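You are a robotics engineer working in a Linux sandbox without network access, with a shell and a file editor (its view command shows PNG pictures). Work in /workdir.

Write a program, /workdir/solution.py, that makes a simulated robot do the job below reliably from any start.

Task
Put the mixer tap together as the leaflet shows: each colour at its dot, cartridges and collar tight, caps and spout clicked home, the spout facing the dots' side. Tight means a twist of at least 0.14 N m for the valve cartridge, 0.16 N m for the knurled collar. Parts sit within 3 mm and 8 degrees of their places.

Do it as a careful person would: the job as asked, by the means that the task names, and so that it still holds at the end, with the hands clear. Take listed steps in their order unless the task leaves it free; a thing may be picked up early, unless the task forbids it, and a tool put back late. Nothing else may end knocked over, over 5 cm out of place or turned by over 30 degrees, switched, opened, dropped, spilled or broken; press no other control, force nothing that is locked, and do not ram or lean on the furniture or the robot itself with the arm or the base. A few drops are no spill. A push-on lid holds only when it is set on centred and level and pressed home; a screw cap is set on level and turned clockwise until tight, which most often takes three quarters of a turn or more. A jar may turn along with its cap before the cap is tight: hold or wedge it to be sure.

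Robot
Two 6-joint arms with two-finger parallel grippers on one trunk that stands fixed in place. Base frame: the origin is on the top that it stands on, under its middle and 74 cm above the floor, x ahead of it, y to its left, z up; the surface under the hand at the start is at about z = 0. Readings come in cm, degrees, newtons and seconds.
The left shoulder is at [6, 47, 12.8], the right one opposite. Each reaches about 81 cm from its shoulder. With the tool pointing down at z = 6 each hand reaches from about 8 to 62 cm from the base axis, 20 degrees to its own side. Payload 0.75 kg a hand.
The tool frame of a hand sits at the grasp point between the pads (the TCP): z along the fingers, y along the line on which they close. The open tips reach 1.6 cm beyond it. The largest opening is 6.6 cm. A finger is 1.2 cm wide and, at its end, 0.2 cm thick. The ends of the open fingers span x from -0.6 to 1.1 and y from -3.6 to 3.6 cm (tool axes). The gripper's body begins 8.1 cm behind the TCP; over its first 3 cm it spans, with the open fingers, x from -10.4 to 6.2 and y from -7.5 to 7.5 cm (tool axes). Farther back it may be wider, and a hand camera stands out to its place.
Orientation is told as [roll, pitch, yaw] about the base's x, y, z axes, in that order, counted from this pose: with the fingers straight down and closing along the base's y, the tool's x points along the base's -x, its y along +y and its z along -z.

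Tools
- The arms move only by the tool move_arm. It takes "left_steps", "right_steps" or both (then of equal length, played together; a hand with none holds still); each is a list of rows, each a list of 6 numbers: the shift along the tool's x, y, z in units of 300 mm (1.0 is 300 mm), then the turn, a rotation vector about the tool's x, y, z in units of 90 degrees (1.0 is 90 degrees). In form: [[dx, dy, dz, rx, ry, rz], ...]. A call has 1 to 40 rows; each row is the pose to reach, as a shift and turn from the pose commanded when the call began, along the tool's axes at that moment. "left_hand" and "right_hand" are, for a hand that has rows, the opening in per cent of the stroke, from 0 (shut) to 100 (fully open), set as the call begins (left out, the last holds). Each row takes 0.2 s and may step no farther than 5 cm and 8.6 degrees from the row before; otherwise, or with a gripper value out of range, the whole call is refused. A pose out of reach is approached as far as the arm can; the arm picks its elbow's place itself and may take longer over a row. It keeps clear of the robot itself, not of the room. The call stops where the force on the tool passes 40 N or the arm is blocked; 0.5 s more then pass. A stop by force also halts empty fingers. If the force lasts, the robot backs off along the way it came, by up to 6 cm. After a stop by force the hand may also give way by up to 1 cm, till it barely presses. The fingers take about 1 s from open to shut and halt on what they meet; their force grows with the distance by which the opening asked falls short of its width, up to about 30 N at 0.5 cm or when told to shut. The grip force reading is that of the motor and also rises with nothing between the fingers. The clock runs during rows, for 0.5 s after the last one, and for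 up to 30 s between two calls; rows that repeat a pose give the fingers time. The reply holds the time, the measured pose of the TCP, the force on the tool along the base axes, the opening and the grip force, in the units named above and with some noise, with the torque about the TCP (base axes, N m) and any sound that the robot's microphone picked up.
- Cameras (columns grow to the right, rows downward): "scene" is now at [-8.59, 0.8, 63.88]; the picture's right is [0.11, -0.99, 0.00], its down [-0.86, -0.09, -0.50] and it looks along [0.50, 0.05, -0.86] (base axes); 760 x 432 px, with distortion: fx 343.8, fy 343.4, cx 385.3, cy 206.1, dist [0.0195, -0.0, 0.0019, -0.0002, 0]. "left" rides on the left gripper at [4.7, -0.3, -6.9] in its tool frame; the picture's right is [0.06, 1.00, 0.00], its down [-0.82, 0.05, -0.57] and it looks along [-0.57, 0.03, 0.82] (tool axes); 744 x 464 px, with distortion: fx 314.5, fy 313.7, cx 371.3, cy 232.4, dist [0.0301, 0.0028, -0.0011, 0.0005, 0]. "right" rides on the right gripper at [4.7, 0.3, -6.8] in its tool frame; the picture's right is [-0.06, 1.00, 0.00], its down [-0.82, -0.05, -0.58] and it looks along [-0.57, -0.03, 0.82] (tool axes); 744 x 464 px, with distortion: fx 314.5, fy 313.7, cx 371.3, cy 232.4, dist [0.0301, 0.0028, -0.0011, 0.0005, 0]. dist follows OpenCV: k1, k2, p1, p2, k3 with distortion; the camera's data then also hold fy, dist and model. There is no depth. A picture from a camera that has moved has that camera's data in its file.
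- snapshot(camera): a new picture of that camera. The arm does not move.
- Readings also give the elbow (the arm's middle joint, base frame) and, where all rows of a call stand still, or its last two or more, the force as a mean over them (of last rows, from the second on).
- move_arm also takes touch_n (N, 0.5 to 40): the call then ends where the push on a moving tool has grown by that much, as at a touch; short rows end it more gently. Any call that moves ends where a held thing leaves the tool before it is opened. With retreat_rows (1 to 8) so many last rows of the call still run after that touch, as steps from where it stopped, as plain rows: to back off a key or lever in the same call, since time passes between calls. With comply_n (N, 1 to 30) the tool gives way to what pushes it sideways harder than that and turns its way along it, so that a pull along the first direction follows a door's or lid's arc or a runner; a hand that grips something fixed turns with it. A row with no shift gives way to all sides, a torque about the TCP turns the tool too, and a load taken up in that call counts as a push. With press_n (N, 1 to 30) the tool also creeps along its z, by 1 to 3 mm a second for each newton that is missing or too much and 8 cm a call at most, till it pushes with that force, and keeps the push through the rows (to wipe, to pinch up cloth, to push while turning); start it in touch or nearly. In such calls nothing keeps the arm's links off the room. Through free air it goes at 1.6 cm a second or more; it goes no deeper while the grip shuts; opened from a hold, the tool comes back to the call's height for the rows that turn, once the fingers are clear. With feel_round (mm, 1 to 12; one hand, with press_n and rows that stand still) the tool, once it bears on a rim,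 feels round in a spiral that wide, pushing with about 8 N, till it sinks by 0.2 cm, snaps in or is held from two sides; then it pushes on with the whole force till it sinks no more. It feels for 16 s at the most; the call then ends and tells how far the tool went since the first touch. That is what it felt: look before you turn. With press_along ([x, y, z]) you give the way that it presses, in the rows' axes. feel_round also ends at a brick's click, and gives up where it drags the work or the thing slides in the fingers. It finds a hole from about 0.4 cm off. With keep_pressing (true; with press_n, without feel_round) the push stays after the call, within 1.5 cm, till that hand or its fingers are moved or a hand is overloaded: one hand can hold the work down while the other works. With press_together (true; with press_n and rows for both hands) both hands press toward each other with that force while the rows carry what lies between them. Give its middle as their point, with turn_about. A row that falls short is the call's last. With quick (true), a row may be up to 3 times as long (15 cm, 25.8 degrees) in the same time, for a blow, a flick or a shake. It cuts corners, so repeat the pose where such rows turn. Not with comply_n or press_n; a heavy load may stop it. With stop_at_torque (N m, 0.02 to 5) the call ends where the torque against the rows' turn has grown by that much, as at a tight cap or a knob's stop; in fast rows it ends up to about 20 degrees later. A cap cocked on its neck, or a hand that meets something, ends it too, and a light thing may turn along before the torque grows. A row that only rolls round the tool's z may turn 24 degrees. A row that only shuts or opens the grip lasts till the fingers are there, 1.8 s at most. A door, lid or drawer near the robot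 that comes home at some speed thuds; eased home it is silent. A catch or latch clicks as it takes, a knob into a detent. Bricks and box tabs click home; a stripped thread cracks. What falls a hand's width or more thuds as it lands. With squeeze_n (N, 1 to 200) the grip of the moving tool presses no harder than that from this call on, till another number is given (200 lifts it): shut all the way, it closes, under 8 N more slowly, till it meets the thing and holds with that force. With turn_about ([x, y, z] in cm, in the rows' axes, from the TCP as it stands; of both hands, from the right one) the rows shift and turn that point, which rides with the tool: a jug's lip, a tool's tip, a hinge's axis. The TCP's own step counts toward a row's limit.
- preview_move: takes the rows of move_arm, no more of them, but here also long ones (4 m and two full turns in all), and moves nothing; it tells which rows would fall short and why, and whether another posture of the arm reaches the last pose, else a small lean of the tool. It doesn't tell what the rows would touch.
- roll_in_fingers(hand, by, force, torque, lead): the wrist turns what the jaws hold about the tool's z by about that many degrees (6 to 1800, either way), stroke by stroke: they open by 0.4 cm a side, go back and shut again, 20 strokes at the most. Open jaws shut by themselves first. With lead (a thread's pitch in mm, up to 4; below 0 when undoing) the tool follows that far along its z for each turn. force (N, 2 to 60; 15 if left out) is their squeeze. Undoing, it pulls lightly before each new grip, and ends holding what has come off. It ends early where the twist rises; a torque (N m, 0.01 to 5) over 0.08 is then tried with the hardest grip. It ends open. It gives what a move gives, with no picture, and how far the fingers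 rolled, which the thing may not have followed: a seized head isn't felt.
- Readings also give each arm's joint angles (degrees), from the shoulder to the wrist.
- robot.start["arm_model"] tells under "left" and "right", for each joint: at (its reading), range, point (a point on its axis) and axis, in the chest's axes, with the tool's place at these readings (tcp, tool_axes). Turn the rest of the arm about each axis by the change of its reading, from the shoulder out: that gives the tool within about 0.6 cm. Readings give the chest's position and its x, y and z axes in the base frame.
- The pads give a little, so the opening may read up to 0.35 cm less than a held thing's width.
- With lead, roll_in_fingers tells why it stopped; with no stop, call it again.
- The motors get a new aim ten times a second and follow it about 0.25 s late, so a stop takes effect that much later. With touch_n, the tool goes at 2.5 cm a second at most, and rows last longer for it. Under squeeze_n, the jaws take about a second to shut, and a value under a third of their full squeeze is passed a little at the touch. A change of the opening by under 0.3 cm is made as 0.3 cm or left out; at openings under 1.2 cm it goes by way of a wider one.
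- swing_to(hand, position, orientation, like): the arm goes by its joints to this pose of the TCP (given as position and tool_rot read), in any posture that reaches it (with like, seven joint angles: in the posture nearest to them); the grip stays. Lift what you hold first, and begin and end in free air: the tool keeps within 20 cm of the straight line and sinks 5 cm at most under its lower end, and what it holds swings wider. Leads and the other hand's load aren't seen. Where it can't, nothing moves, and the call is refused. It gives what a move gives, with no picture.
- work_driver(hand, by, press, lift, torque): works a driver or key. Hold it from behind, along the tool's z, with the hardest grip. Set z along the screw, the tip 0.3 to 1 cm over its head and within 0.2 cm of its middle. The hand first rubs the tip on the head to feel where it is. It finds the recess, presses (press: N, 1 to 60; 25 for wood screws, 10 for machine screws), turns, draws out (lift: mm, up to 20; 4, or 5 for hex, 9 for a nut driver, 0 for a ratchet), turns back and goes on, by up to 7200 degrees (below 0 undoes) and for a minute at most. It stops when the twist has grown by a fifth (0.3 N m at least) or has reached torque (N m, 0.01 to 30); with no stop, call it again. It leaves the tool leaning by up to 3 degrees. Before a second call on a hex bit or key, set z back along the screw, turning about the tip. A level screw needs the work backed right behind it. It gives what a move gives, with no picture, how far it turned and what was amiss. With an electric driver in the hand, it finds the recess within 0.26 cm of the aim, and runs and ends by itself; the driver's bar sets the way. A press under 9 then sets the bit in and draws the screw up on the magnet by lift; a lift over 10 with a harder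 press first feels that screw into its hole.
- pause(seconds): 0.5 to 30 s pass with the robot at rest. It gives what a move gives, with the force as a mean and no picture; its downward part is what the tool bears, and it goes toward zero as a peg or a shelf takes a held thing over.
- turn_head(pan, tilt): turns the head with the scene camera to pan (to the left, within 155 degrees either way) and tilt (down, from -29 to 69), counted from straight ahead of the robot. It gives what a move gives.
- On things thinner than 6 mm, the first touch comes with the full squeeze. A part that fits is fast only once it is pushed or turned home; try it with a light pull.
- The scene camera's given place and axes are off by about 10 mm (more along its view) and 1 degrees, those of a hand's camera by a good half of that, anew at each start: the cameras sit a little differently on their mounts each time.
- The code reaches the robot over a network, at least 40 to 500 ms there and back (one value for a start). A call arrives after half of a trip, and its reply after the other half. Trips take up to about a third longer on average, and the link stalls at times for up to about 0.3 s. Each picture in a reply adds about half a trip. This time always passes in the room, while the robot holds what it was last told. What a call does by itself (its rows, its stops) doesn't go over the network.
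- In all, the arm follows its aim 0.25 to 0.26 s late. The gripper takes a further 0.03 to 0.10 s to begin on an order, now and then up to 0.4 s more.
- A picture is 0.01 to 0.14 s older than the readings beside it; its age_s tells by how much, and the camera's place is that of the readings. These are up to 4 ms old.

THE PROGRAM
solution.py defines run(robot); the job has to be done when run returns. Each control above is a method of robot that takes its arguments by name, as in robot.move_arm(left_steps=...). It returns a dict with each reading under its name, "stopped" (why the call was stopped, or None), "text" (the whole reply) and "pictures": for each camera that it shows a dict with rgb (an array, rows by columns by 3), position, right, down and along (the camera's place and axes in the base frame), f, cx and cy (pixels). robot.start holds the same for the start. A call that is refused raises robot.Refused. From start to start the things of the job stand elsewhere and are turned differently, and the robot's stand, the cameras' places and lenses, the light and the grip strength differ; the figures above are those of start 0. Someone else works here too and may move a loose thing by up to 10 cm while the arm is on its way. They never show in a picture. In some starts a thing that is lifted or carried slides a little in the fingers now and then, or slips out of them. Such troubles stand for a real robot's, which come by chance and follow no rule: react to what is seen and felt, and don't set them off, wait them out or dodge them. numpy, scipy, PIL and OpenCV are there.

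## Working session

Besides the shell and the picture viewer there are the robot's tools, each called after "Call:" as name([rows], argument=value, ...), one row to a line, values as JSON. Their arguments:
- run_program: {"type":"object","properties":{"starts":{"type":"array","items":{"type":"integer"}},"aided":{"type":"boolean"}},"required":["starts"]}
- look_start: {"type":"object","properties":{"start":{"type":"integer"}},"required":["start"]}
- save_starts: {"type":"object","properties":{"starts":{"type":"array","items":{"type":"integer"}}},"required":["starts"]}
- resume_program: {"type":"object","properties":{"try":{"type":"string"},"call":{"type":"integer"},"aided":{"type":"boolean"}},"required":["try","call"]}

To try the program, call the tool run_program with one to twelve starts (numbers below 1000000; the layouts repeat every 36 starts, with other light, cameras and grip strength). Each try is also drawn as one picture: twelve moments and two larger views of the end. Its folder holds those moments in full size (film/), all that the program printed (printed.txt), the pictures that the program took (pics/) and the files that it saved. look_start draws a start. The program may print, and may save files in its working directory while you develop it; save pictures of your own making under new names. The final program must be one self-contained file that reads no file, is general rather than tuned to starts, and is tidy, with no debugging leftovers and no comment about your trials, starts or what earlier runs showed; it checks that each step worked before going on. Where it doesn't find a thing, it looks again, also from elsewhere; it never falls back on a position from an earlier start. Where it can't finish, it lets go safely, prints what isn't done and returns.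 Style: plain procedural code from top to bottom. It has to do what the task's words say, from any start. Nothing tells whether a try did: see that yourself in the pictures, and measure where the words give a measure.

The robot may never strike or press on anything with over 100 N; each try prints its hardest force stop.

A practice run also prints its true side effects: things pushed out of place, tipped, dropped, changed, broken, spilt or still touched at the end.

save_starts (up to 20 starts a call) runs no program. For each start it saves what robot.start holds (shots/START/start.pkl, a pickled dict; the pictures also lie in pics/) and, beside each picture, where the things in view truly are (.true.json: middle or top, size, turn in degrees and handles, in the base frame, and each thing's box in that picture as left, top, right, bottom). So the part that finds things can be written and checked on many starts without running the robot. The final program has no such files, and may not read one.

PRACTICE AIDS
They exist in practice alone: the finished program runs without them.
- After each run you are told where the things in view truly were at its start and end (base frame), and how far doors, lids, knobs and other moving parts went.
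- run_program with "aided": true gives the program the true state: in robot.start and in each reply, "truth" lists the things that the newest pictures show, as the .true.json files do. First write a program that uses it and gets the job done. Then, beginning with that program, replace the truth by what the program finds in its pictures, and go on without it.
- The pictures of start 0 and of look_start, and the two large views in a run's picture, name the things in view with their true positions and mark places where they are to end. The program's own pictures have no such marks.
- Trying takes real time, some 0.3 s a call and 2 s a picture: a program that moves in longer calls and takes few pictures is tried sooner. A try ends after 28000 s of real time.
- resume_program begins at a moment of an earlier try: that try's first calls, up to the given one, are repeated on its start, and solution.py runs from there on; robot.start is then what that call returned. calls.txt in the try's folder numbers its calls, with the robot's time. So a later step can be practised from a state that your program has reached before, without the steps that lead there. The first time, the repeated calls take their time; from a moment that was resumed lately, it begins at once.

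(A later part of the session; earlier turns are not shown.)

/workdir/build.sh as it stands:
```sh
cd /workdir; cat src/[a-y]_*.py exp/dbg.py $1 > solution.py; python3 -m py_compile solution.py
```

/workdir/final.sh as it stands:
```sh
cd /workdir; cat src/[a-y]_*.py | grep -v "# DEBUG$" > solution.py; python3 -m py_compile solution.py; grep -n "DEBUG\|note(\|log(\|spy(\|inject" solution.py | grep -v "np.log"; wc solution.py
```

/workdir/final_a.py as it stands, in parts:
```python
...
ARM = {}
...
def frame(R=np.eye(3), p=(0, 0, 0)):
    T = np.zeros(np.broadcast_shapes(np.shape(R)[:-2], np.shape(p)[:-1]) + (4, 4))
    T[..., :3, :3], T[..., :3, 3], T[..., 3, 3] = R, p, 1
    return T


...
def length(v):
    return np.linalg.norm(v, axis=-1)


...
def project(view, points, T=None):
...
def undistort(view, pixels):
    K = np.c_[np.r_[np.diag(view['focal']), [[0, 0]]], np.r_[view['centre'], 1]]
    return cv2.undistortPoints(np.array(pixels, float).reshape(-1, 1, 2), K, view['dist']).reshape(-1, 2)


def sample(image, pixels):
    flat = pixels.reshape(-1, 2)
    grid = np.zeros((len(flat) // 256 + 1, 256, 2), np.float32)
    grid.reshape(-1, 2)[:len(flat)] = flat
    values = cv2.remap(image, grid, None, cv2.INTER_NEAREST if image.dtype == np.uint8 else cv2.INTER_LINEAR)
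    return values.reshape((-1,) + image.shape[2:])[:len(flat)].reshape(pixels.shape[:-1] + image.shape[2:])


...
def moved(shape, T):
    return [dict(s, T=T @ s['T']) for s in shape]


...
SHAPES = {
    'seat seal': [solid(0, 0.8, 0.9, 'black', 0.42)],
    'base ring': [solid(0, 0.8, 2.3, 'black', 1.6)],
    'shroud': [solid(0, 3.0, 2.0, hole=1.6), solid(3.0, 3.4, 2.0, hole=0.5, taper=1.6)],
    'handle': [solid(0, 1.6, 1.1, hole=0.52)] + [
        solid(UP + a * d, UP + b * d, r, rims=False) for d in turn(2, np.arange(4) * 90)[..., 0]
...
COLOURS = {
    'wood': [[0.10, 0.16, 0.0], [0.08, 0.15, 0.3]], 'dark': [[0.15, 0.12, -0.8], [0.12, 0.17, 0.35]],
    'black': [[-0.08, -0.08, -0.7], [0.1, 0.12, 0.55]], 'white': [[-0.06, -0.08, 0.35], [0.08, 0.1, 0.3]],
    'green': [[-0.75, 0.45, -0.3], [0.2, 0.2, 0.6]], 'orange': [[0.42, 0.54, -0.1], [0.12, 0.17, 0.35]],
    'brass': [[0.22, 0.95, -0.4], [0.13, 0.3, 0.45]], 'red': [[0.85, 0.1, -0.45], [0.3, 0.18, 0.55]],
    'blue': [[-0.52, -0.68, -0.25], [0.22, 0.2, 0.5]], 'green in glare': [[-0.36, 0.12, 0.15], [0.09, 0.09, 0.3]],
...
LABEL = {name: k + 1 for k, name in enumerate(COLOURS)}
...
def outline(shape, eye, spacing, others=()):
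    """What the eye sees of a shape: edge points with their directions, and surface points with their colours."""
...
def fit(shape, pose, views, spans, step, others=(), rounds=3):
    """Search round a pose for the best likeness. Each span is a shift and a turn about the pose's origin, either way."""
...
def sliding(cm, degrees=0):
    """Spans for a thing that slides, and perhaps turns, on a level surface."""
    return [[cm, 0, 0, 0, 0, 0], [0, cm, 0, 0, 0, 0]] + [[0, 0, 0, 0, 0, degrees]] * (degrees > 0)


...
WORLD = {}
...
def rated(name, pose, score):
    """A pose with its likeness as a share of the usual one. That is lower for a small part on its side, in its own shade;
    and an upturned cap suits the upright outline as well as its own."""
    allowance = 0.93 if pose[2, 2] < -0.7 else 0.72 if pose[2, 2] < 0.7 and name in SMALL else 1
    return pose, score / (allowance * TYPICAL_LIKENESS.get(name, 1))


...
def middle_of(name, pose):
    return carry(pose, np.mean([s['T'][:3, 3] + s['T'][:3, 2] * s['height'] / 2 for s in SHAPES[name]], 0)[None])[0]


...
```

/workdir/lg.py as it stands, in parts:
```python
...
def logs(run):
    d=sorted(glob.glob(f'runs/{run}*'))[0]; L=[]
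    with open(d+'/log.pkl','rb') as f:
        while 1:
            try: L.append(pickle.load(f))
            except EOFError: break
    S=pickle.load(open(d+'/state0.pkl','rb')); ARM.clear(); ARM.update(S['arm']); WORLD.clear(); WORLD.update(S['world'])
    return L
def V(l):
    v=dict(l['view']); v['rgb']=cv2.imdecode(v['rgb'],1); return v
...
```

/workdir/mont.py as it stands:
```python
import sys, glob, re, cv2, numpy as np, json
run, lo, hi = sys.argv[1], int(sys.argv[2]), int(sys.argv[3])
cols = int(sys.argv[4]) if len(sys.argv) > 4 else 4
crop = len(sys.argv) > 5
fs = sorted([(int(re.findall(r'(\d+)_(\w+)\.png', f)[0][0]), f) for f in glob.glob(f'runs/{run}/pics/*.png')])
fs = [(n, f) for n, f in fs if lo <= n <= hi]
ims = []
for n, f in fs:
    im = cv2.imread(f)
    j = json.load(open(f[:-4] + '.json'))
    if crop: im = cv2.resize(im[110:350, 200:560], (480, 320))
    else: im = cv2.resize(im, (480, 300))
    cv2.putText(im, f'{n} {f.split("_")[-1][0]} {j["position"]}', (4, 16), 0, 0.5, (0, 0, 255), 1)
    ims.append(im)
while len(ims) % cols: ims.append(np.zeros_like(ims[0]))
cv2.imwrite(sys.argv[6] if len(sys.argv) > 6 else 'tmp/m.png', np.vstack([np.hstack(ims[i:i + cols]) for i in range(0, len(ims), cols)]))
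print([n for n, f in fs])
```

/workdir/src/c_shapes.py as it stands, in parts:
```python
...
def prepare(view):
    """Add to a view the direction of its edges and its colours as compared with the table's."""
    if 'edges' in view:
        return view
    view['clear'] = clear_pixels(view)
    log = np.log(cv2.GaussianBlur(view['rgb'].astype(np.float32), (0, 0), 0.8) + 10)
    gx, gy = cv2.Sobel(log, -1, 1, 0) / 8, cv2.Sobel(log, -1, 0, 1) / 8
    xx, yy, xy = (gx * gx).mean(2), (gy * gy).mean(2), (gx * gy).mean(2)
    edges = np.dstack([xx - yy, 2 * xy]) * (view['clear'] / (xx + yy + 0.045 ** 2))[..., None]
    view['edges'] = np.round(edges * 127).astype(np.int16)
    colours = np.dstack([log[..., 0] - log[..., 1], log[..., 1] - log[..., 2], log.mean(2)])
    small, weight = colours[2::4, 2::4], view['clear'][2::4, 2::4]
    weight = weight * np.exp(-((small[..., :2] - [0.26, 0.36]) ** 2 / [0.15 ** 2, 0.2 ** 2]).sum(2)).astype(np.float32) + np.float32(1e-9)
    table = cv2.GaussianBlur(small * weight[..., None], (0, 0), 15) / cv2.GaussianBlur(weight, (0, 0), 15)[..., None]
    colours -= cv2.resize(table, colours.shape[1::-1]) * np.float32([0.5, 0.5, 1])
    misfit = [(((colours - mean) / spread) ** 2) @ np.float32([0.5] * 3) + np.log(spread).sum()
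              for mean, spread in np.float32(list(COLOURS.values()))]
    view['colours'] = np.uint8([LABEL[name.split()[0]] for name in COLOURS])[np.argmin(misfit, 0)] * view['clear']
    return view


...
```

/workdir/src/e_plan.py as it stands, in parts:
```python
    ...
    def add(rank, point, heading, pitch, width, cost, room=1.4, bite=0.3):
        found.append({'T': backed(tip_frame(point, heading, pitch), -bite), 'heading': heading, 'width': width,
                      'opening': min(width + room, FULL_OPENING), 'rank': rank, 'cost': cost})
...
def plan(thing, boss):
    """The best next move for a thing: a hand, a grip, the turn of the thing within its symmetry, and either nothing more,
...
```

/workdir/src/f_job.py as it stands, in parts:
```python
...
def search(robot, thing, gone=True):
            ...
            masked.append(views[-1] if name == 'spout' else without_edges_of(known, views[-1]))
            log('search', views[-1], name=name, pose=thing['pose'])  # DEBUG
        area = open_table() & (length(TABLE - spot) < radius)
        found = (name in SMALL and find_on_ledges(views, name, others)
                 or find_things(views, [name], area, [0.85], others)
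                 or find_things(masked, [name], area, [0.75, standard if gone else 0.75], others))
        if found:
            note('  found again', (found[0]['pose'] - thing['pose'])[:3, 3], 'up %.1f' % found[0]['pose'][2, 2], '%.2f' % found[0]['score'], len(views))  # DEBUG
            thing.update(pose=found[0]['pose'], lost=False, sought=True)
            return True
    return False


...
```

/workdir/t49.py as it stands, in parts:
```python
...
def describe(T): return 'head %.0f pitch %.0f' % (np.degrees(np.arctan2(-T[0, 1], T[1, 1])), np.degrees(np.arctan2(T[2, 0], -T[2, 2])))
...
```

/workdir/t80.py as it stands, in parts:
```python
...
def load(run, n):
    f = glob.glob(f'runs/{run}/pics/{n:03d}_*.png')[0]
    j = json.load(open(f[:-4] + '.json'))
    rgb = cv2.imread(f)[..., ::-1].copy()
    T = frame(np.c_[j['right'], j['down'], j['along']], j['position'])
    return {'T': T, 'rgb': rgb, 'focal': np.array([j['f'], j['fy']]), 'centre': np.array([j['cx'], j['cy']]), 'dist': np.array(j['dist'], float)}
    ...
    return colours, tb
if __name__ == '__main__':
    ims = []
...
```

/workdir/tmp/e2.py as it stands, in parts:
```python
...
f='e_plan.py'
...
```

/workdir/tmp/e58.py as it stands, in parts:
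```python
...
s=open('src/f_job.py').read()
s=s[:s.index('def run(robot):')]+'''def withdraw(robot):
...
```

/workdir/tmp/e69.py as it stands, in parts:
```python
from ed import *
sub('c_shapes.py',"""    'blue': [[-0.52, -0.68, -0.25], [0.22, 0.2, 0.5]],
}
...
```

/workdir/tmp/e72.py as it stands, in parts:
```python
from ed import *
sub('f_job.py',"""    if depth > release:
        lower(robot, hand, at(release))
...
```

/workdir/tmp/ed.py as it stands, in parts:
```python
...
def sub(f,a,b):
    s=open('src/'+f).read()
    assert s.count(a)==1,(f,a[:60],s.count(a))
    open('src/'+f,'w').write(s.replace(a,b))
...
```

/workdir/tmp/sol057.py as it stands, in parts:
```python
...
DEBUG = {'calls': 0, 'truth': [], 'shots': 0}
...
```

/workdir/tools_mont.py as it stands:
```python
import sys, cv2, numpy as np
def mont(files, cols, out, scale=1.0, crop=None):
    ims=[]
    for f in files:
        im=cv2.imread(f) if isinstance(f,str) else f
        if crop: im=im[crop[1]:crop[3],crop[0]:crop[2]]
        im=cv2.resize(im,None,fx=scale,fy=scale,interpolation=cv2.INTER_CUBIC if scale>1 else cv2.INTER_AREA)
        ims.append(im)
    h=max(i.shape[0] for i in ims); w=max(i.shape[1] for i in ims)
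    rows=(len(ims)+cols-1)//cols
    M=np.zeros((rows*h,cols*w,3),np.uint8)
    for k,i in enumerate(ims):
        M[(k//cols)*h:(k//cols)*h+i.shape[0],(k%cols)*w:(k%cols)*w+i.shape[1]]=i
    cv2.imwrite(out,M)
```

View /workdir/tmp/m.png

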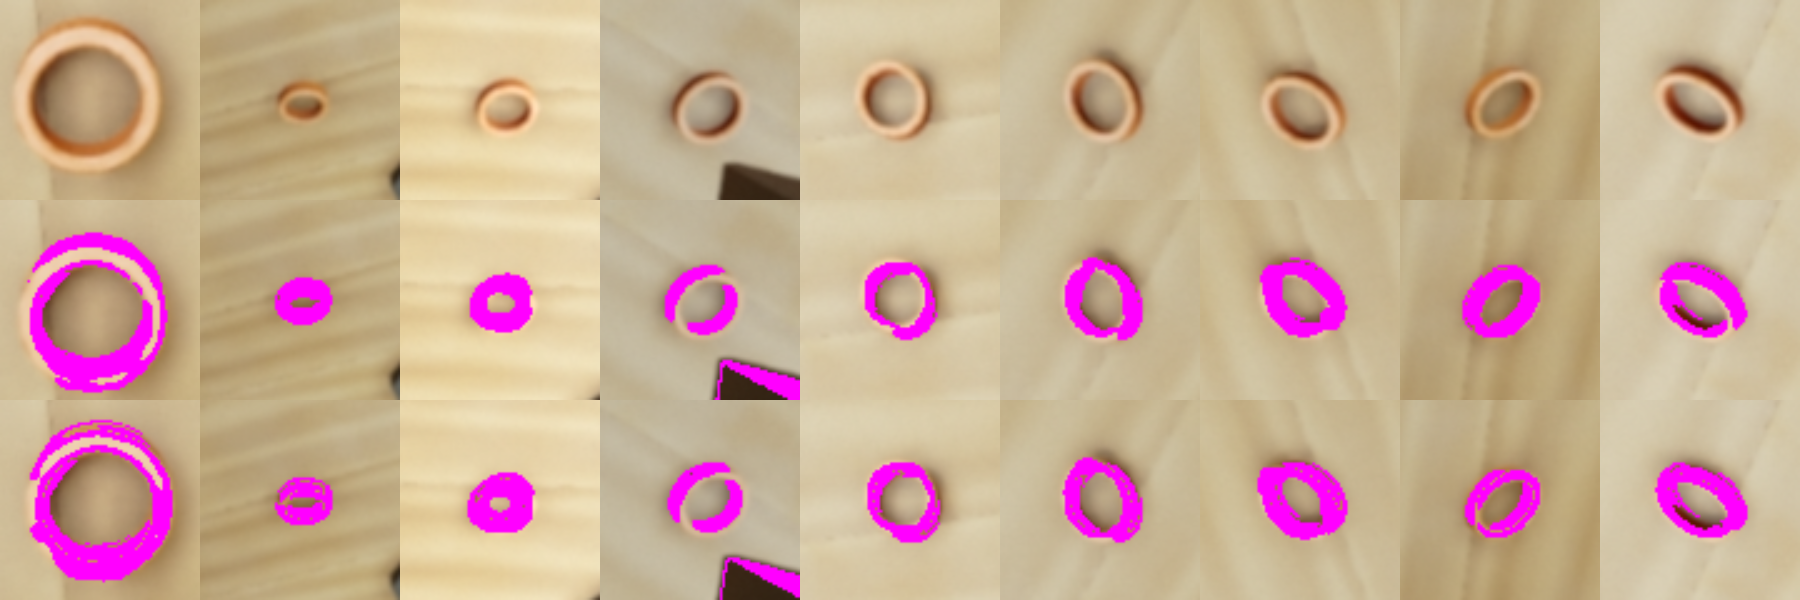

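```bash
cd /workdir && nproc; for f in t70 t71 t72 t73 t74 t76 t77; do echo "--- $f"; head -c 700 $f.py; done; cat dev.py | head -30
```

```text
2
--- t70
from t58 import *
c=[c for c in C if c['d'][14:]=='17' and c['s']==10][0]; thing,others,t=prep(c)
print([(o['name'],middle_of(o['name'],o['pose']),o.get('fitted')) for o in others if length((middle_of(o['name'],o['pose'])-[39.5,14.7,0])[:2])<6])
print([(t['name'],t['centre']) for t in c['views'][0]['truth'] if length(np.array(t['centre'][:2])-[39.5,14.7])<6])
--- t71
from lg import *
L=logs('066_start168')
np.set_printoptions(precision=2,suppress=True)
def feats(view):
    view['clear']=clear_pixels(view)
    log = np.log(cv2.GaussianBlur(view['rgb'].astype(np.float32), (0, 0), 0.8) + 10)
    colours = np.dstack([log[..., 0] - log[..., 1], log[..., 1] - log[..., 2], log.mean(2)])
    small, weight = colours[2::4, 2::4], view['clear'][2::4, 2::4]
    weight = weight * np.exp(-((small[..., :2] - [0.26, 0.36]) ** 2 / [0.15 ** 2, 0.2 ** 2]).sum(2)).astype(np.float32) + np.float32(1e-9)
    table = cv2.GaussianBlur(small * weight[..., None], (0, 0), 15) / cv2.GaussianBlur(weight, (0, 0), 15)[..., None]
    return colours - cv2.resize(table, colours.shape[1::---- t72
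from lg import *
exec(open('t71.py').read().split("L=logs")[0]+"def feats"+open('t71.py').read().split("def feats")[1].split("for l in L")[0])
np.set_printoptions(precision=2,suppress=True)
rows=[]
for d in sorted(glob.glob('runs/06[0-6]_*')+glob.glob('runs/057_*')):
    if not os.path.exists(d+'/state0.pkl') or not os.path.exists(d+'/log.pkl'): continue
    L=logs(d[5:]); last=None
    for l in L:
        n=l.get('name')
        if l['tag']=='locate' and n in('strainer','red cap','blue cap','spout seal','bush','seat seal','base ring') and l['pose'][2,2]>.9 and last!=n:
            v=V(l); c,t=feats(v); sh=SHAPES[n]
            e,skin,col=outline(moved(sh,l['pose']),v['T'][:3,3],.15)
       --- t73
from lg import *
np.set_printoptions(precision=2,suppress=True)
rows=[]
for d in sorted(glob.glob('runs/06[0-6]_*')+glob.glob('runs/057_*')):
    if not os.path.exists(d+'/state0.pkl') or not os.path.exists(d+'/log.pkl'): continue
    L=logs(d[5:]); prev=None
    for l in L:
        n=l.get('name')
        if n not in ('seat seal','spout seal'): continue
        if l['tag']=='held': prev=l
        if l['tag']=='last':
            out=[]
            for x in (prev,l):
                v=V(x); hand=v['hand']
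                boss=min([b for h,b in WORLD['seats'] if h==hand],key=lambda b:length((WORLD['seats'][hand,b]-x['pose'])[:2,3])); seat=WORLD['seats'][hand,boss]
                s,sc=fit(SHA--- t74
from lg import *
import random
def rate(l,old):
    if old: keep=COLOURS.pop('green in glare')
    v=V(l); r=rated(l['name'],*fit(SHAPES[l['name']],l['pose'],[v],sliding(0.5),0.12))[1]
    if old: COLOURS['green in glare']=keep
    return r
L=logs('066_start168')
print([('%.2f %.2f'%(rate(l,1),rate(l,0))) for l in L if l.get('name')=='strainer' and l['tag'] in('locate','search') and l['calls']<1035])
D=[]
for d in sorted(glob.glob('runs/066_*')+glob.glob('runs/057_*')):
    if not os.path.exists(d+'/state0.pkl'): continue
    L=[l for l in logs(d[5:]) if l['tag']=='locate' and l['name'] in('bush','seat seal','base ring')]
    for l in L[::4]: D.append((rate(l,0)-rate(l,1),d,l['name']))
print--- t76
from lg import *
np.set_printoptions(precision=1,suppress=True,linewidth=200)
A=np.arange(-45,11,5); print(A)
for d in sorted(glob.glob('runs/06[0-6]_*')+glob.glob('runs/057_*')+glob.glob('runs/070_*'))[::-1]:
    if not os.path.exists(d+'/state16.pkl'): continue
    S=pickle.load(open(d+'/state16.pkl','rb')); ARM.clear(); ARM.update(S['arm']); WORLD.clear(); WORLD.update(S['world'])
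    if length(WORLD['tap'][:2,3]-[34.5,3])>2: continue
    sp=[t for t in WORLD['things'] if t['name']=='spout'][0]; room=obstacles(sp)
    P=shifted(WORLD['tap']@yawed(180-A),5.4*UP)@DROOP
    print(d[5:],*[np.min([visit_cost(h,P@g['T'],g['opening'],room) for g in grips('spout')],0) for h in SIDE],flush=True)
--- t77
from lg import *
np.set_printoptions(precision=1,suppress=True,linewidth=200)
S=pickle.load(open('runs/055_start4/state0.pkl','rb')); ARM.update(S['arm']); WORLD.update(S['world'])
for t in WORLD['things']:
    if 'cap' in t['name']: print(t['name'],t['pose'][:3,3],length(t['pose'][:2,3]-[6,47]))
cap=min([t for t in WORLD['things'] if 'cap' in t['name']],key=lambda t:length(t['pose'][:2,3]-[6,47]))
for p in (cap['pose'][:3,3].copy(),np.array([8.6,35.7,0])):
    out=[]
    for h in range(0,360,15):
        for pitch in range(-55,46,10):
            T=tip_frame(p+0.3*UP,h,pitch)
            c=max(strain('left',T),strain('left',backed(T,5)))
            if np.isfinite(c): out.append((round(floaimport pickle,sys,time,glob
for f in sorted(glob.glob('/workdir/src/[a-y]_*.py')): exec(compile(open(f).read(),f,'exec'))
from tools_mont import mont
np.set_printoptions(precision=2,suppress=True,linewidth=220)
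DEBUG={}
def setup(start):
    for h in SIDE:
        T=read_tool(h,start); M=np.linalg.inv(T)@stated_pose(start['pictures'][h])
        ARM[h]={'base':np.eye(4),'offset':np.zeros(6),'tips':frame(p=[.38,0,1.6]),'stated mount':M,'mount':M,'width':6.6}
def load(s,tags='p'):
    D=pickle.load(open(f'runs/025_start{s}/log.pkl','rb')); setup(D['start'])
    return D,[view_of(l['cam'],l['pic']) for l in D['log'] if l['tag'] in tags]
NAMES=['seat seal','base ring','shroud','handle']*2+['strainer','bush','spout seal','red cartridge','red cap','blue cartridge','blue cap','collar']
def true_pose(n,t):
    c=np.array(t['centre'])
    if 'cart' in n and t['tilt']>45: return frame(turn(2,t['yaw'])@turn(1,90),np.r_[c[:2],1.35]-2.9*turn(2,t['yaw'])[:,0])
    return frame(turn(2,t['yaw']),[c[0],c[1],0])
def draw(view,shape,pose,others=(),size=None,zoom=200,col=(0,255,0),txt=''):
    e,sk,_=outline(moved(shape,pose),view['T'][:3,3],.15,others); px=project(view,e[:,0]); c=(px.min(0)+px.max(0))/2; h=size or np.ptp(px,axis=0).max()*.62+3; k=zoom/2/h
    im=cv2.warpAffine(view['rgb'][:,:,::-1],np.array([[k,0,zoom/2-k*c[0]],[0,k,zoom/2-k*c[1]]]),(zoom,zoom),flags=cv2.INTER_CUBIC)
    for p in (px-c)*k+zoom/2: cv2.circle(im,(int(p[0]*16),int(p[1]*16)),10,col,-1,cv2.LINE_AA,4)
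    cv2.putText(im,txt,(2,12),0,.4,(0,255,255)); return im
def seeing(views,p,n=6):
    V=[v for v in views if sample(prepare(v)['clear'],project(v,p+np.array([[1.5,0,0],[-1.5,0,0],[0,1.5,0],[0,-1.5,0]]))).all()]
    return sorted(V,key=lambda v:length(v['T'][:3,3]-p)**2/(v['T'][2,3]-p[2]))[:n]
XY=[[1,0,0,0,0,0],[0,1,0,0,0,0]]
def note(*a): print(*a)
def load31(s):
    D=pickle.load(open(f'runs/031_start{s}/survey.pkl','rb')); ARM.clear(); ARM.update(D['arm'])
    for v in D['views']: v['rgb']=cv2.imdecode(v['rgb'],1); v['hand']=v['camera']
```

```bash
cd /workdir && sh build.sh >/dev/null; cat > t82.py <<'EOF'
from lg import *
d='runs/061_start127'
S=pickle.load(open(d+'/state12.pkl','rb')); ARM.clear(); ARM.update(S['arm']); WORLD.clear(); WORLD.update(S['world'])
print(WORLD['bounds'], WORLD['leaflet'].round(2))
th=[t for t in WORLD['things'] if t['name']=='strainer'][0]
for p in ([69.3,26.4],[70,28],[68,27]):
  for b in (0,2.5,3.5,4.5):
    WORLD['bounds'][0]=p[0]+b; th['pose']=frame(p=p+[0]); th['tried']=[]
    m=plan(th,'middle')
    print(p,b, m and (m['hand'],round(m['cost'],1),describe(th['pose']@m['turn']@m['grip']['T']),m['place'] is not None and m['place'][:3,3]),flush=True)
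EOF
timeout 200 python3 t82.py; sh final.sh
```

```text
[np.float64(70.96935653132275), 57, 62] [[ 0.01  0.5  -0.87 52.97]
 [-1.    0.   -0.01  3.82]
 [ 0.    0.87  0.5  -0.  ]
 [ 0.    0.    0.    1.  ]]
[69.3, 26.4] 0 None
355:# Mean and spread of log(red / green), log(green / blue) and log brightness, as compared with the table.
 1744 11711 90930 solution.pyTraceback (most recent call last):
  File "/workdir/t82.py", line 10, in <module>
    print(p,b, m and (m['hand'],round(m['cost'],1),describe(th['pose']@m['turn']@m['grip']['T']),m['place'] is not None and m['place'][:3,3]),flush=True)
                                                   ^^^^^^^^
NameError: name 'describe' is not defined
```

```bash
cd /workdir && sed -i "s/describe(th\['pose'\]@m\['turn'\]@m\['grip'\]\['T'\])/(th['pose']@m['turn']@m['grip']['T'])[:3,2]/" t82.py && cat > t83.py <<'EOF'
from lg import *
import collections
PRO=[[0.18, 0.15, 0.3], [0.045, 0.08, 0.2]]
def rate(l,new,name):
    COLOURS.pop('orange in glare',None)
    if new: COLOURS['orange in glare']=PRO
    v=V(l); p,r=rated(name,*fit(SHAPES[name],l['pose'] if name==l['name'] else frame(p=middle_of(l['name'],l['pose'])*[1,1,0]),[v],sliding(0.5),0.12))
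    return p,r,(v['colours']==LABEL['orange']).sum()/v['clear'].sum()
own=[];oth=collections.defaultdict(list);fr=[]
for d in sorted(glob.glob('runs/066_*')+glob.glob('runs/057_*')+glob.glob('runs/056_*')):
    if not os.path.exists(d+'/state0.pkl'): continue
    L=[l for l in logs(d[5:]) if l['tag'] in('locate','held') and l['name']!='spout']; seen=set()
    for l in L:
        if l['name']=='spout seal':
            (p0,r0,f0),(p1,r1,f1)=rate(l,0,'spout seal'),rate(l,1,'spout seal'); own.append((length((p0-p1)[:3,3]),r0,r1,l['tag']=='held'))
        elif l['tag']=='locate' and l['name'] not in seen and l['name'] in('bush','collar','handle','red cap','shroud'):
            seen.add(l['name']); (p0,r0,f0),(p1,r1,f1)=rate(l,0,'spout seal'),rate(l,1,'spout seal'); oth[l['name']].append((r0,r1)); fr.append((f0,f1))
own=np.array(own); print(len(own),'shift',np.percentile(own[:,0],[50,90,97,100]),'change',np.percentile(own[:,2]-own[:,1],[0,5,50,95,100]))
for n,r in oth.items(): print(n,len(r),np.max(r,0),np.mean(r,0))
print(np.percentile(fr,[50,90,100],axis=0))
EOF
(timeout 150 python3 t82.py > tmp/o82 2>&1 &) ; timeout 150 python3 t83.py; cat tmp/o82
```

```text
148 shift [0.   0.14 0.35 0.6 ] change [-0.03  0.    0.    0.13  0.36]
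shroud 33 [0.19 0.19] [0.14 0.14]
handle 33 [0.19 0.2 ] [0.12 0.13]
red cap 33 [0.23 0.32] [0.18 0.21]
bush 30 [0.42 0.42] [0.3 0.3]
collar 27 [0.27 0.27] [0.21 0.21]
[[0.   0.04]
 [0.03 0.21]
 [0.18 0.66]]
[np.float64(70.96935653132275), 57, 62] [[ 0.01  0.5  -0.87 52.97]
 [-1.    0.   -0.01  3.82]
 [ 0.    0.87  0.5  -0.  ]
 [ 0.    0.    0.    1.  ]]
[69.3, 26.4] 0 None
[69.3, 26.4] 2.5 ('left', np.float64(12.4), array([ 0.54, -0.54, -0.64]), array([30. , 23.2,  0. ]))
[69.3, 26.4] 3.5 ('left', np.float64(8.9), array([ 0.41, -0.49, -0.77]), array([20.4, 35.2,  0. ]))
[69.3, 26.4] 4.5 ('left', np.float64(9.0), array([ 0.38, -0.66, -0.64]), array([30. , 23.2,  0. ]))
[70, 28] 0 None
[70, 28] 2.5 ('left', np.float64(10.7), array([ 0.54, -0.54, -0.64]), array([30. , 23.2,  0. ]))
[70, 28] 3.5 ('left', np.float64(6.4), array([ 0.45, -0.45, -0.77]), array([25.2, 32.8,  0. ]))
[70, 28] 4.5 ('left', np.float64(6.1), array([ 0.45, -0.45, -0.77]), array([25.2, 32.8,  0. ]))
[68, 27] 0 None
[68, 27] 2.5 ('left', np.float64(12.7), array([ 0.54, -0.54, -0.64]), array([30. , 23.2,  0. ]))
[68, 27] 3.5 ('left', np.float64(9.6), array([ 0.41, -0.49, -0.77]), array([20.4, 35.2,  0. ]))
[68, 27] 4.5 ('left', np.float64(9.0), array([ 0.38, -0.66, -0.64]), array([30. , 23.2,  0. ]))
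```

```bash
cd /workdir && cp -r src src_e73 && cat > tmp/e74.py <<'EOF'
from ed import *
sub('c_shapes.py', """    colours -= cv2.resize(table, colours.shape[1::-1]) * np.float32([0.5, 0.5, 1])
""", """    table = cv2.resize(table, colours.shape[1::-1])
    redder, _, brighter = np.moveaxis(colours - table, 2, 0)
    colours -= table * np.float32([0.5, 0.5, 1])
""")
sub('c_shapes.py', """[np.argmin(misfit, 0)] * view['clear']
""", """[np.argmin(misfit, 0)] * view['clear']
    view['colours'][(view['colours'] == LABEL['wood']) & (redder > DEBUG.get('red', 0.05)) & (brighter > DEBUG.get('bri', -0.15))] = LABEL['orange']  # washed out by glare
""")
EOF
PYTHONPATH=tmp python3 tmp/e74.py; cat > t84.py <<'EOF'
from lg import *
import collections, json
def rate(l,new,name):
    DEBUG['red'],DEBUG['bri']=new
    v=V(l); p,r=rated(name,*fit(SHAPES[name],l['pose'] if name==l['name'] else frame(p=middle_of(l['name'],l['pose'])*[1,1,0]),[v],sliding(0.5),0.12))
    return p,r,(v['colours']==LABEL['orange']).sum()/v['clear'].sum()
NEW=eval(sys.argv[1]); OLD=(9,9)
own=[];oth=collections.defaultdict(list);fr=[]
for d in sorted(glob.glob('runs/066_*')+glob.glob('runs/057_*')+glob.glob('runs/056_*')):
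    if not os.path.exists(d+'/state0.pkl'): continue
    L=[l for l in logs(d[5:]) if l['tag'] in('locate',) and l['name']!='spout']; seen=set()
    for l in L:
        if l['name']=='spout seal':
            (p0,r0,f0),(p1,r1,f1)=rate(l,OLD,'spout seal'),rate(l,NEW,'spout seal'); own.append((length((p0-p1)[:3,3]),r0,r1,l['tag']=='held')); fr.append((f0,f1))
        elif l['tag']=='locate' and l['name'] not in seen and l['name'] in('bush','red cap'):
            seen.add(l['name']); (p0,r0,f0),(p1,r1,f1)=rate(l,OLD,'spout seal'),rate(l,NEW,'spout seal'); oth[l['name']].append((r0,r1)); fr.append((f0,f1))
own=np.array(own); print(NEW,len(own),'shift',np.percentile(own[:,0],[50,90,97,100]),'change',np.percentile(own[:,2]-own[:,1],[0,5,50,95,100]),'lowest',np.sort(own[:,1])[:5],np.sort(own[:,2])[:5])
for n,r in oth.items(): print(n,len(r),np.max(r,0),np.mean(r,0))
print(np.percentile(fr,[50,90,100],axis=0).tolist())
exec('def load'+open('t80.py').read().split('def load')[1].split('def feats')[0])
print(['%.2f'%(fit(SHAPES['spout seal'], frame(p=[19, -35, 0]), [load('072_start157', n)], sliding(2.5), 0.15)[1]/.65) for n in [1060, 1064, 1067, 1071, 1074, 1077, 1080, 1088, 1103]])
EOF
(timeout 150 python3 t84.py "(0.035,0.0)" > tmp/o84 2>&1 &) ; timeout 150 python3 t84.py "(0.05,-0.15)"; sleep 2; cat tmp/o84
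```

```text
(0.05, -0.15) 74 shift [0.   0.04 0.17 0.3 ] change [0.   0.   0.   0.26 0.37] lowest [0.52 0.54 0.62 0.7  0.7 ] [0.58 0.62 0.8  0.9  0.91]
red cap 33 [0.23 0.36] [0.18 0.22]
bush 30 [0.42 0.42] [0.3 0.3]
[[0.007028728777886909, 0.011840877575532633], [0.02136193589597799, 0.037295796227137794], [0.07953287737321565, 0.11179832833877469]]
(0.035, 0.0) 74 shift [0.   0.03 0.18 0.3 ] change [-0.01  0.    0.    0.32  0.37] lowest [0.52 0.54 0.62 0.7  0.7 ] [0.51 0.58 0.9  0.91 0.92]
red cap 33 [0.23 0.27] [0.18 0.2 ]
bush 30 [0.42 0.42] [0.3 0.3]
[[0.007028728777886909, 0.010102427388803143], [0.02136193589597799, 0.031106905389784025], [0.07953287737321565, 0.0960056296494873]]
Traceback (most recent call last):
  File "/workdir/t84.py", line 21, in <module>
    print(['%.2f'%(fit(SHAPES['spout seal'], frame(p=[19, -35, 0]), [load('072_start157', n)], sliding(2.5), 0.15)[1]/.65) for n in [1060, 1064, 1067, 1071, 1074, 1077, 1080, 1088, 1103]])
                   ~~~^^^^^^^^^^^^^^^^^^^^^^^^^^^^^^^^^^^^^^^^^^^^^^^^^^^^^^^^^^^^^^^^^^^^^^^^^^^^^^^^^^^^^^^^^^^^
  File "/workdir/src/c_shapes.py", line 166, in fit
    scores = likeness(shape, poses, views, others, np.clip(3 * step, 0.15, 0.5))
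  File "/workdir/src/c_shapes.py", line 145, in likeness
    clear = sample(prepare(view)['clear'], at) > 0
                   ~~~~~~~^^^^^^
  File "/workdir/src/c_shapes.py", line 68, in prepare
    view['clear'] = clear_pixels(view)
                    ~~~~~~~~~~~~^^^^^^
  File "/workdir/src/b_calib.py", line 57, in clear_pixels
    for outer, _, inner in project(view, finger_edges(view['width'], [0, 1]), ARM[view['hand']]['mount']):
                                                      ~~~~^^^^^^^^^
KeyError: 'width'
Traceback (most recent call last):
  File "/workdir/t84.py", line 21, in <module>
    print(['%.2f'%(fit(SHAPES['spout seal'], frame(p=[19, -35, 0]), [load('072_start157', n)], sliding(2.5), 0.15)[1]/.65) for n in [1060, 1064, 1067, 1071, 1074, 1077, 1080, 1088, 1103]])
                   ~~~^^^^^^^^^^^^^^^^^^^^^^^^^^^^^^^^^^^^^^^^^^^^^^^^^^^^^^^^^^^^^^^^^^^^^^^^^^^^^^^^^^^^^^^^^^^^
  File "/workdir/src/c_shapes.py", line 166, in fit
    scores = likeness(shape, poses, views, others, np.clip(3 * step, 0.15, 0.5))
  File "/workdir/src/c_shapes.py", line 145, in likeness
    clear = sample(prepare(view)['clear'], at) > 0
                   ~~~~~~~^^^^^^
  File "/workdir/src/c_shapes.py", line 68, in prepare
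    view['clear'] = clear_pixels(view)
                    ~~~~~~~~~~~~^^^^^^
  File "/workdir/src/b_calib.py", line 57, in clear_pixels
    for outer, _, inner in project(view, finger_edges(view['width'], [0, 1]), ARM[view['hand']]['mount']):
                                                      ~~~~^^^^^^^^^
KeyError: 'width'
```

```bash
cd /workdir && cat > t85.py <<'EOF'
from lg import *
import json
exec('def load'+open('t80.py').read().split('def load')[1].split('def feats')[0])
for new in [(9,9),(0.05,-0.15),(0.035,0),(0.035,-0.15)]:
    DEBUG['red'],DEBUG['bri']=new
    print(new,['%.2f'%(fit(SHAPES['spout seal'], frame(p=[19, -35, 0]), [load('072_start157', n)], sliding(2.5), 0.15)[1]/.65) for n in [1060, 1064, 1067, 1071, 1074, 1077, 1080, 1088, 1103]])
# the strainer in the hand in 158: where it is in the camera's frame at the grip and over the boss
for n in (1022,1030):
    v=load('072_start158',n); T=v['T']; d=np.r_[undistort(v,[[371,178]])[0],1]@T[:3,:3].T
    best=max((fit(SHAPES['strainer'],frame(p=T[:3,3]+d*r),[v],np.diag([.8,.8,.4,0,0,0])[:3],0.12) for r in (7.5,8.2,9,9.7)),key=lambda f:f[1])
    print(n,best[1],(best[0][:3,3]-T[:3,3])@T[:3,:3],np.bincount(sample(v['colours'],project(v,outline(moved(SHAPES['strainer'],best[0]),T[:3,3],.15)[1]))))
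EOF
python3 t85.py
```

```text
Traceback (most recent call last):
  File "/workdir/t85.py", line 6, in <module>
    print(new,['%.2f'%(fit(SHAPES['spout seal'], frame(p=[19, -35, 0]), [load('072_start157', n)], sliding(2.5), 0.15)[1]/.65) for n in [1060, 1064, 1067, 1071, 1074, 1077, 1080, 1088, 1103]])
                       ~~~^^^^^^^^^^^^^^^^^^^^^^^^^^^^^^^^^^^^^^^^^^^^^^^^^^^^^^^^^^^^^^^^^^^^^^^^^^^^^^^^^^^^^^^^^^^^
  File "/workdir/src/c_shapes.py", line 166, in fit
    scores = likeness(shape, poses, views, others, np.clip(3 * step, 0.15, 0.5))
  File "/workdir/src/c_shapes.py", line 145, in likeness
    clear = sample(prepare(view)['clear'], at) > 0
                   ~~~~~~~^^^^^^
  File "/workdir/src/c_shapes.py", line 68, in prepare
    view['clear'] = clear_pixels(view)
                    ~~~~~~~~~~~~^^^^^^
  File "/workdir/src/b_calib.py", line 57, in clear_pixels
    for outer, _, inner in project(view, finger_edges(view['width'], [0, 1]), ARM[view['hand']]['mount']):
                                                      ~~~~^^^^^^^^^
KeyError: 'width'
```

```bash
cd /workdir && sed -i "s/^exec('def load'.*/exec('def load'+open('t80.py').read().split('def load')[1].split('def feats')[0]+'\\\\n')\ndef clear_pixels(view):\n    m = np.ones(view['rgb'].shape[:2], np.uint8); m[0] = m[-1] = 0; m[:, 0] = m[:, -1] = 0\n    return m\nprepare.__globals__['clear_pixels']=clear_pixels/" t85.py && python3 t85.py
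```

```text
(9, 9) ['0.37', '0.44', '0.32', '0.42', '0.41', '0.45', '0.44', '0.53', '0.54']
(0.05, -0.15) ['0.54', '0.78', '0.67', '0.56', '0.63', '0.61', '0.74', '0.94', '0.80']
(0.035, 0) ['0.53', '0.76', '0.71', '0.60', '0.67', '0.69', '0.77', '0.90', '0.84']
(0.035, -0.15) ['0.60', '0.78', '0.71', '0.60', '0.67', '0.69', '0.78', '0.95', '0.84']
1022 0.48785982592338556 [-0.4  -2.16  9.97] [ 0  0  0  0  0 41]
1030 0.32460184760429756 [-0.44 -2.14  9.93] [ 0  0  0  0  9 31]
```

```bash
cd /workdir && ls -la --time-style=full-iso exp/topple.py exp/wedge.py exp/twist.py; cat exp/topple.py; cat exp/wedge.py; grep -l "topple\|rake" runs/*/notes.txt runs/*/printed.txt 2>/dev/null | head; python3 mont.py 072_start158 1064 1180 8 >/dev/null; python3 - <<'EOF'
import json,glob,cv2,numpy as np
exec(open('t80.py').read().split("if __name__")[0])
ims=[]
for f in sorted(glob.glob('runs/072_start158/pics/1*.png')):
    n=int(f.split('/')[-1].split('_')[0])
    if n<1060: continue
    v=load('072_start158',n); p=np.array([24.5,-2,7.]); s=v['T'][:3,3]-p
    u=project(v,p[None])[0].astype(int)
    if s[2]/length(s)>0.72 and 0<u[0]<744 and 0<u[1]<464:
        im=cv2.resize(np.pad(v['rgb'],((60,60),(60,60),(0,0)))[u[1]:u[1]+120,u[0]:u[0]+120,::-1],(360,360),interpolation=cv2.INTER_CUBIC); cv2.putText(im,f'{n} {s.round(0)}',(4,16),0,.5,(0,0,255)); ims.append(im)
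print(len(ims)); cv2.imwrite('tmp/m.png',np.hstack(ims[:5]))
EOF
```

```text
-rw-r--r-- 1 agent agent 3234 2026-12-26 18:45:16.467565982 +0000 exp/topple.py
-rw-r--r-- 1 agent agent 1552 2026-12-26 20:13:12.767723633 +0000 exp/twist.py
-rw-r--r-- 1 agent agent 1131 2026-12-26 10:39:18.098328514 +0000 exp/wedge.py

class Done(Exception): pass
def work(robot, first):
    rng = np.random.default_rng(int(abs(WORLD['tap'][0, 3]) * 1e4))
    real_plan = plan
    def stop_plan(thing, boss):
        move = real_plan(thing, boss)
        if move and move['place'] is None:
            if not grasp(robot, thing, move):
                if not thing.get('lost'): let_go(robot, move['hand'], 3)
                note('  FAILED at the end'); return stop_plan(thing, boss) if not thing.get('lost') else None
            let_go(robot, move['hand'], 3); raise Done
        return move
    def truth(thing):
        robot.snapshot(camera='scene'); T = list(DEBUG['truth']); key = thing['name'].split()[-1]
        for hand in SIDE: look(robot, hand); T += DEBUG['truth']
        T = [t for t in T if t['name'].split()[-1] == key and ('seat' in t['name']) == ('seat' in thing['name'])]
        t = min(T, key=lambda t: length((middle_of(thing['name'], thing['pose']) - t['centre'])[:2])) if T else None
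        return (t['centre'], t['tilt']) if t else None
    def put(thing, rests, lo=35, hi=55):
        name, room, options = thing['name'], obstacles(thing), []
        spots = TABLE[::8, ::8][open_table()[::8, ::8]]
        spots = spots[(room.query(spots + UP)[0] > 4) & (spots[:, 0] > 12) & (spots[:, 0] < 45) & (np.abs(spots[:, 1]) < 30)]
        G = [g for g in grips(name) if g['rank'] == 1 and lo <= np.degrees(np.arccos(-g['T'][2, 2])) + 0.1 <= hi + 1]
        for _ in range(3000):
            hand, grip = list(SIDE)[rng.integers(2)], G[rng.integers(len(G))]
            places = shifted(yawed(rng.uniform(0, 360)) @ rests, spots[rng.integers(len(spots))])
            c2 = visit_cost(hand, places @ grip['T'], grip['opening'], room)
            if c2.min() > 5: continue
            if lo < 90 and min(visit_cost(h, places[0] @ yawed([0, 180]) @ backed(tip_frame(0.5 * UP, 0, p), -0.3), grip['opening'], room).min() for h in SIDE for p in (-140, 130)) > 4: continue
            c = visit_cost(hand, thing['pose'] @ symmetries(name) @ grip['T'], grip['opening'], room)
            if c.min() > 5: continue
            move = {'hand': hand, 'grip': grip, 'turn': symmetries(name)[c.argmin()]}
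            if not grasp(robot, thing, move):
                let_go(robot, hand, 3); return False
            slide(robot, hand, shifted(tips(hand), 3 * UP)); set_down(robot, hand, places[c2.argmin()]); return True
        return False
    for step, (name, boss) in enumerate(LEAFLET):
        if step not in (11, 15): continue
        thing = max([t for t in WORLD['things'] if t['name'] == name], key=lambda thing: (np.linalg.inv(WORLD['tap']) @ thing['pose'])[1, 3] * WORLD['bosses'][boss])
        ok = put(thing, on_its_side(name)[0] @ yawed([0, 180]))
        if ok and step in (11, 15): ok = put(thing, upside_down(name) @ yawed([0, 180]), 125, 145) or step == 11
        note('TOPPLED', name, ok, truth(thing))
        if not ok: continue
        thing['lost'] = True; globals()['plan'] = stop_plan
        try: install(robot, name, boss); note('RESULT', name, 'GAVE UP', truth(thing))
        except Done: note('RESULT', name, 'ready', thing['pose'][:3, 3], truth(thing))
        globals()['plan'] = real_plan
        checkpoint(robot, step + 1)

def run(robot):
    DEBUG['aided'] = True
    S = pickle.load(open('/workdir/runs/047_start31/state2.pkl', 'rb')); ARM.update(S['arm']); WORLD.update(S['world'])
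    robot = Spy(robot); hand = 'right'
    reply = robot.pause(seconds=0.5); take_readings(hand, reply); anchor(robot, hand)
    seal = [t for t in WORLD['things'] if t['name'] == 'seat seal' and t['pose'][1, 3] < -5][0]
    def tell(tag):
        look(robot, hand); T = [(t['centre'], t['tilt'], t['yaw']) for t in DEBUG['truth'] if t['name'] == 'seat seal' and t['centre'][1] < -5]
        print(tag, (tips(hand) - top)[:3, 3], ARM[hand]['force'], T); return T and T[0][1] < 10
    seal['pose'] = shifted(seal['pose'], (4.4 + .13 - seal['pose'][2, 3]) * UP + [.08, .03, 0])
    top = over(hand, seal, 0.75); jaws(robot, hand, 0, 10); settle(robot, hand, backed(top, 1.8), 0.06); tell('start')
    for r in (.3, .45, .6):
        slide(robot, hand, backed(top, 1.2), .3)
        wriggle(robot, hand, backed(top, .3), r); tell('wriggle %.2f' % r)
        lower(robot, hand, top); tell('lower')
        slide(robot, hand, backed(top, 1.8))
        if tell('up'): break
11
```

View /workdir/tmp/m.png

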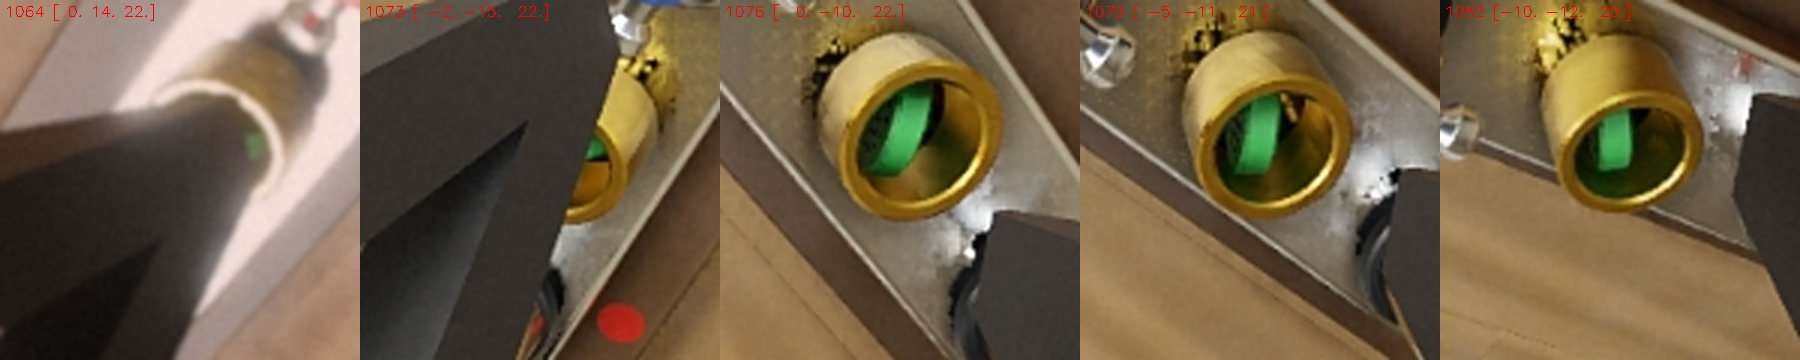

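```bash
cd /workdir && cat > tmp/e75.py <<'EOF'
from ed import *
sub('c_shapes.py', """    view['colours'][(view['colours'] == LABEL['wood']) & (redder > DEBUG.get('red', 0.05)) & (brighter > DEBUG.get('bri', -0.15))] = LABEL['orange']  # washed out by glare
""", """    washed_out = (view['colours'] == LABEL['wood']) & (redder > 0.035) & (brighter > -0.15)  # orange, in glare
    view['colours'][washed_out] = LABEL['orange']
""")
sub('f_job.py', """            thing.update(pose=found[0]['pose'], lost=False, sought=True)
""", """            thing.update(pose=found[0]['pose'], lost=False, sought=True)
            WORLD['bounds'] = np.maximum(WORLD['bounds'], thing['pose'][[0, 1, 1], 3] * [1, 1, -1] + 3)
""")
EOF
PYTHONPATH=tmp python3 tmp/e75.py; sh final.sh; python3 -m py_compile solution.py && diff final_a.py solution.py | grep '^[<>]' | cut -c1-160; grep -n DEBUG solution.py; grep -n "def jaws" -B2 -A3 solution.py | head -8; cp solution.py final_b.py; grep -l "survey" -r exp/*.py | head -3; ls runs/066_start168
```

```text
355:# Mean and spread of log(red / green), log(green / blue) and log brightness, as compared with the table.
 1749 11756 91275 solution.py
<     colours -= cv2.resize(table, colours.shape[1::-1]) * np.float32([0.5, 0.5, 1])
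>     table = cv2.resize(table, colours.shape[1::-1])
>     redder, _, brighter = np.moveaxis(colours - table, 2, 0)
>     colours -= table * np.float32([0.5, 0.5, 1])
>     washed_out = (view['colours'] == LABEL['wood']) & (redder > 0.035) & (brighter > -0.15)  # orange, in glare
>     view['colours'][washed_out] = LABEL['orange']
<     room, angles, choices = obstacles(spout), np.linspace(0, angle, int(abs(angle) / 10) + 2), []
>     room, angles, choices = obstacles(spout), np.linspace(0, angle, int(abs(angle) / 4.5) + 2), []
<             cost = np.maximum.accumulate(visit_cost(hand, frames, grip['opening'], room))
<             cost += np.abs(angle - angles) / 10 + 3 * (angles != angle) + setbacks(spout, hand, frames[:1])
<             choices.append({'cost': cost.min(), 'hand': hand, 'grip': grip, 'turn': np.eye(4), 'angle': angles[cost.argmin()]})
>             cost = np.maximum.accumulate(visit_cost(hand, frames, grip['opening'], room, most=len(frames)))[1:]
>             cost += np.abs(angle - angles[1:]) / 4 + 3 * (angles[1:] != angle) + setbacks(spout, hand, frames[:1])
>             choices.append({'cost': cost.min(), 'hand': hand, 'grip': grip, 'turn': np.eye(4), 'angle': angles[1 + cost.argmin()]})
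>             WORLD['bounds'] = np.maximum(WORLD['bounds'], thing['pose'][[0, 1, 1], 3] * [1, 1, -1] + 3)
912-
913-
914:def jaws(robot, hand, width, squeeze=200):
915-    return send(robot, hand, [[0] * 6], squeeze_n=squeeze, **{hand + '_hand': 100 * min(width / FULL_OPENING, 1)})
916-
917-
exp/m14.py
calls.txt
film
film.png
log.pkl
moves.pkl
notes.txt
pics
printed.txt
solution.py
state0.pkl
state1.pkl
state10.pkl
state11.pkl
state12.pkl
state2.pkl
state3.pkl
state4.pkl
state5.pkl
state6.pkl
state7.pkl
state8.pkl
state9.pkl
state99.pkl
```

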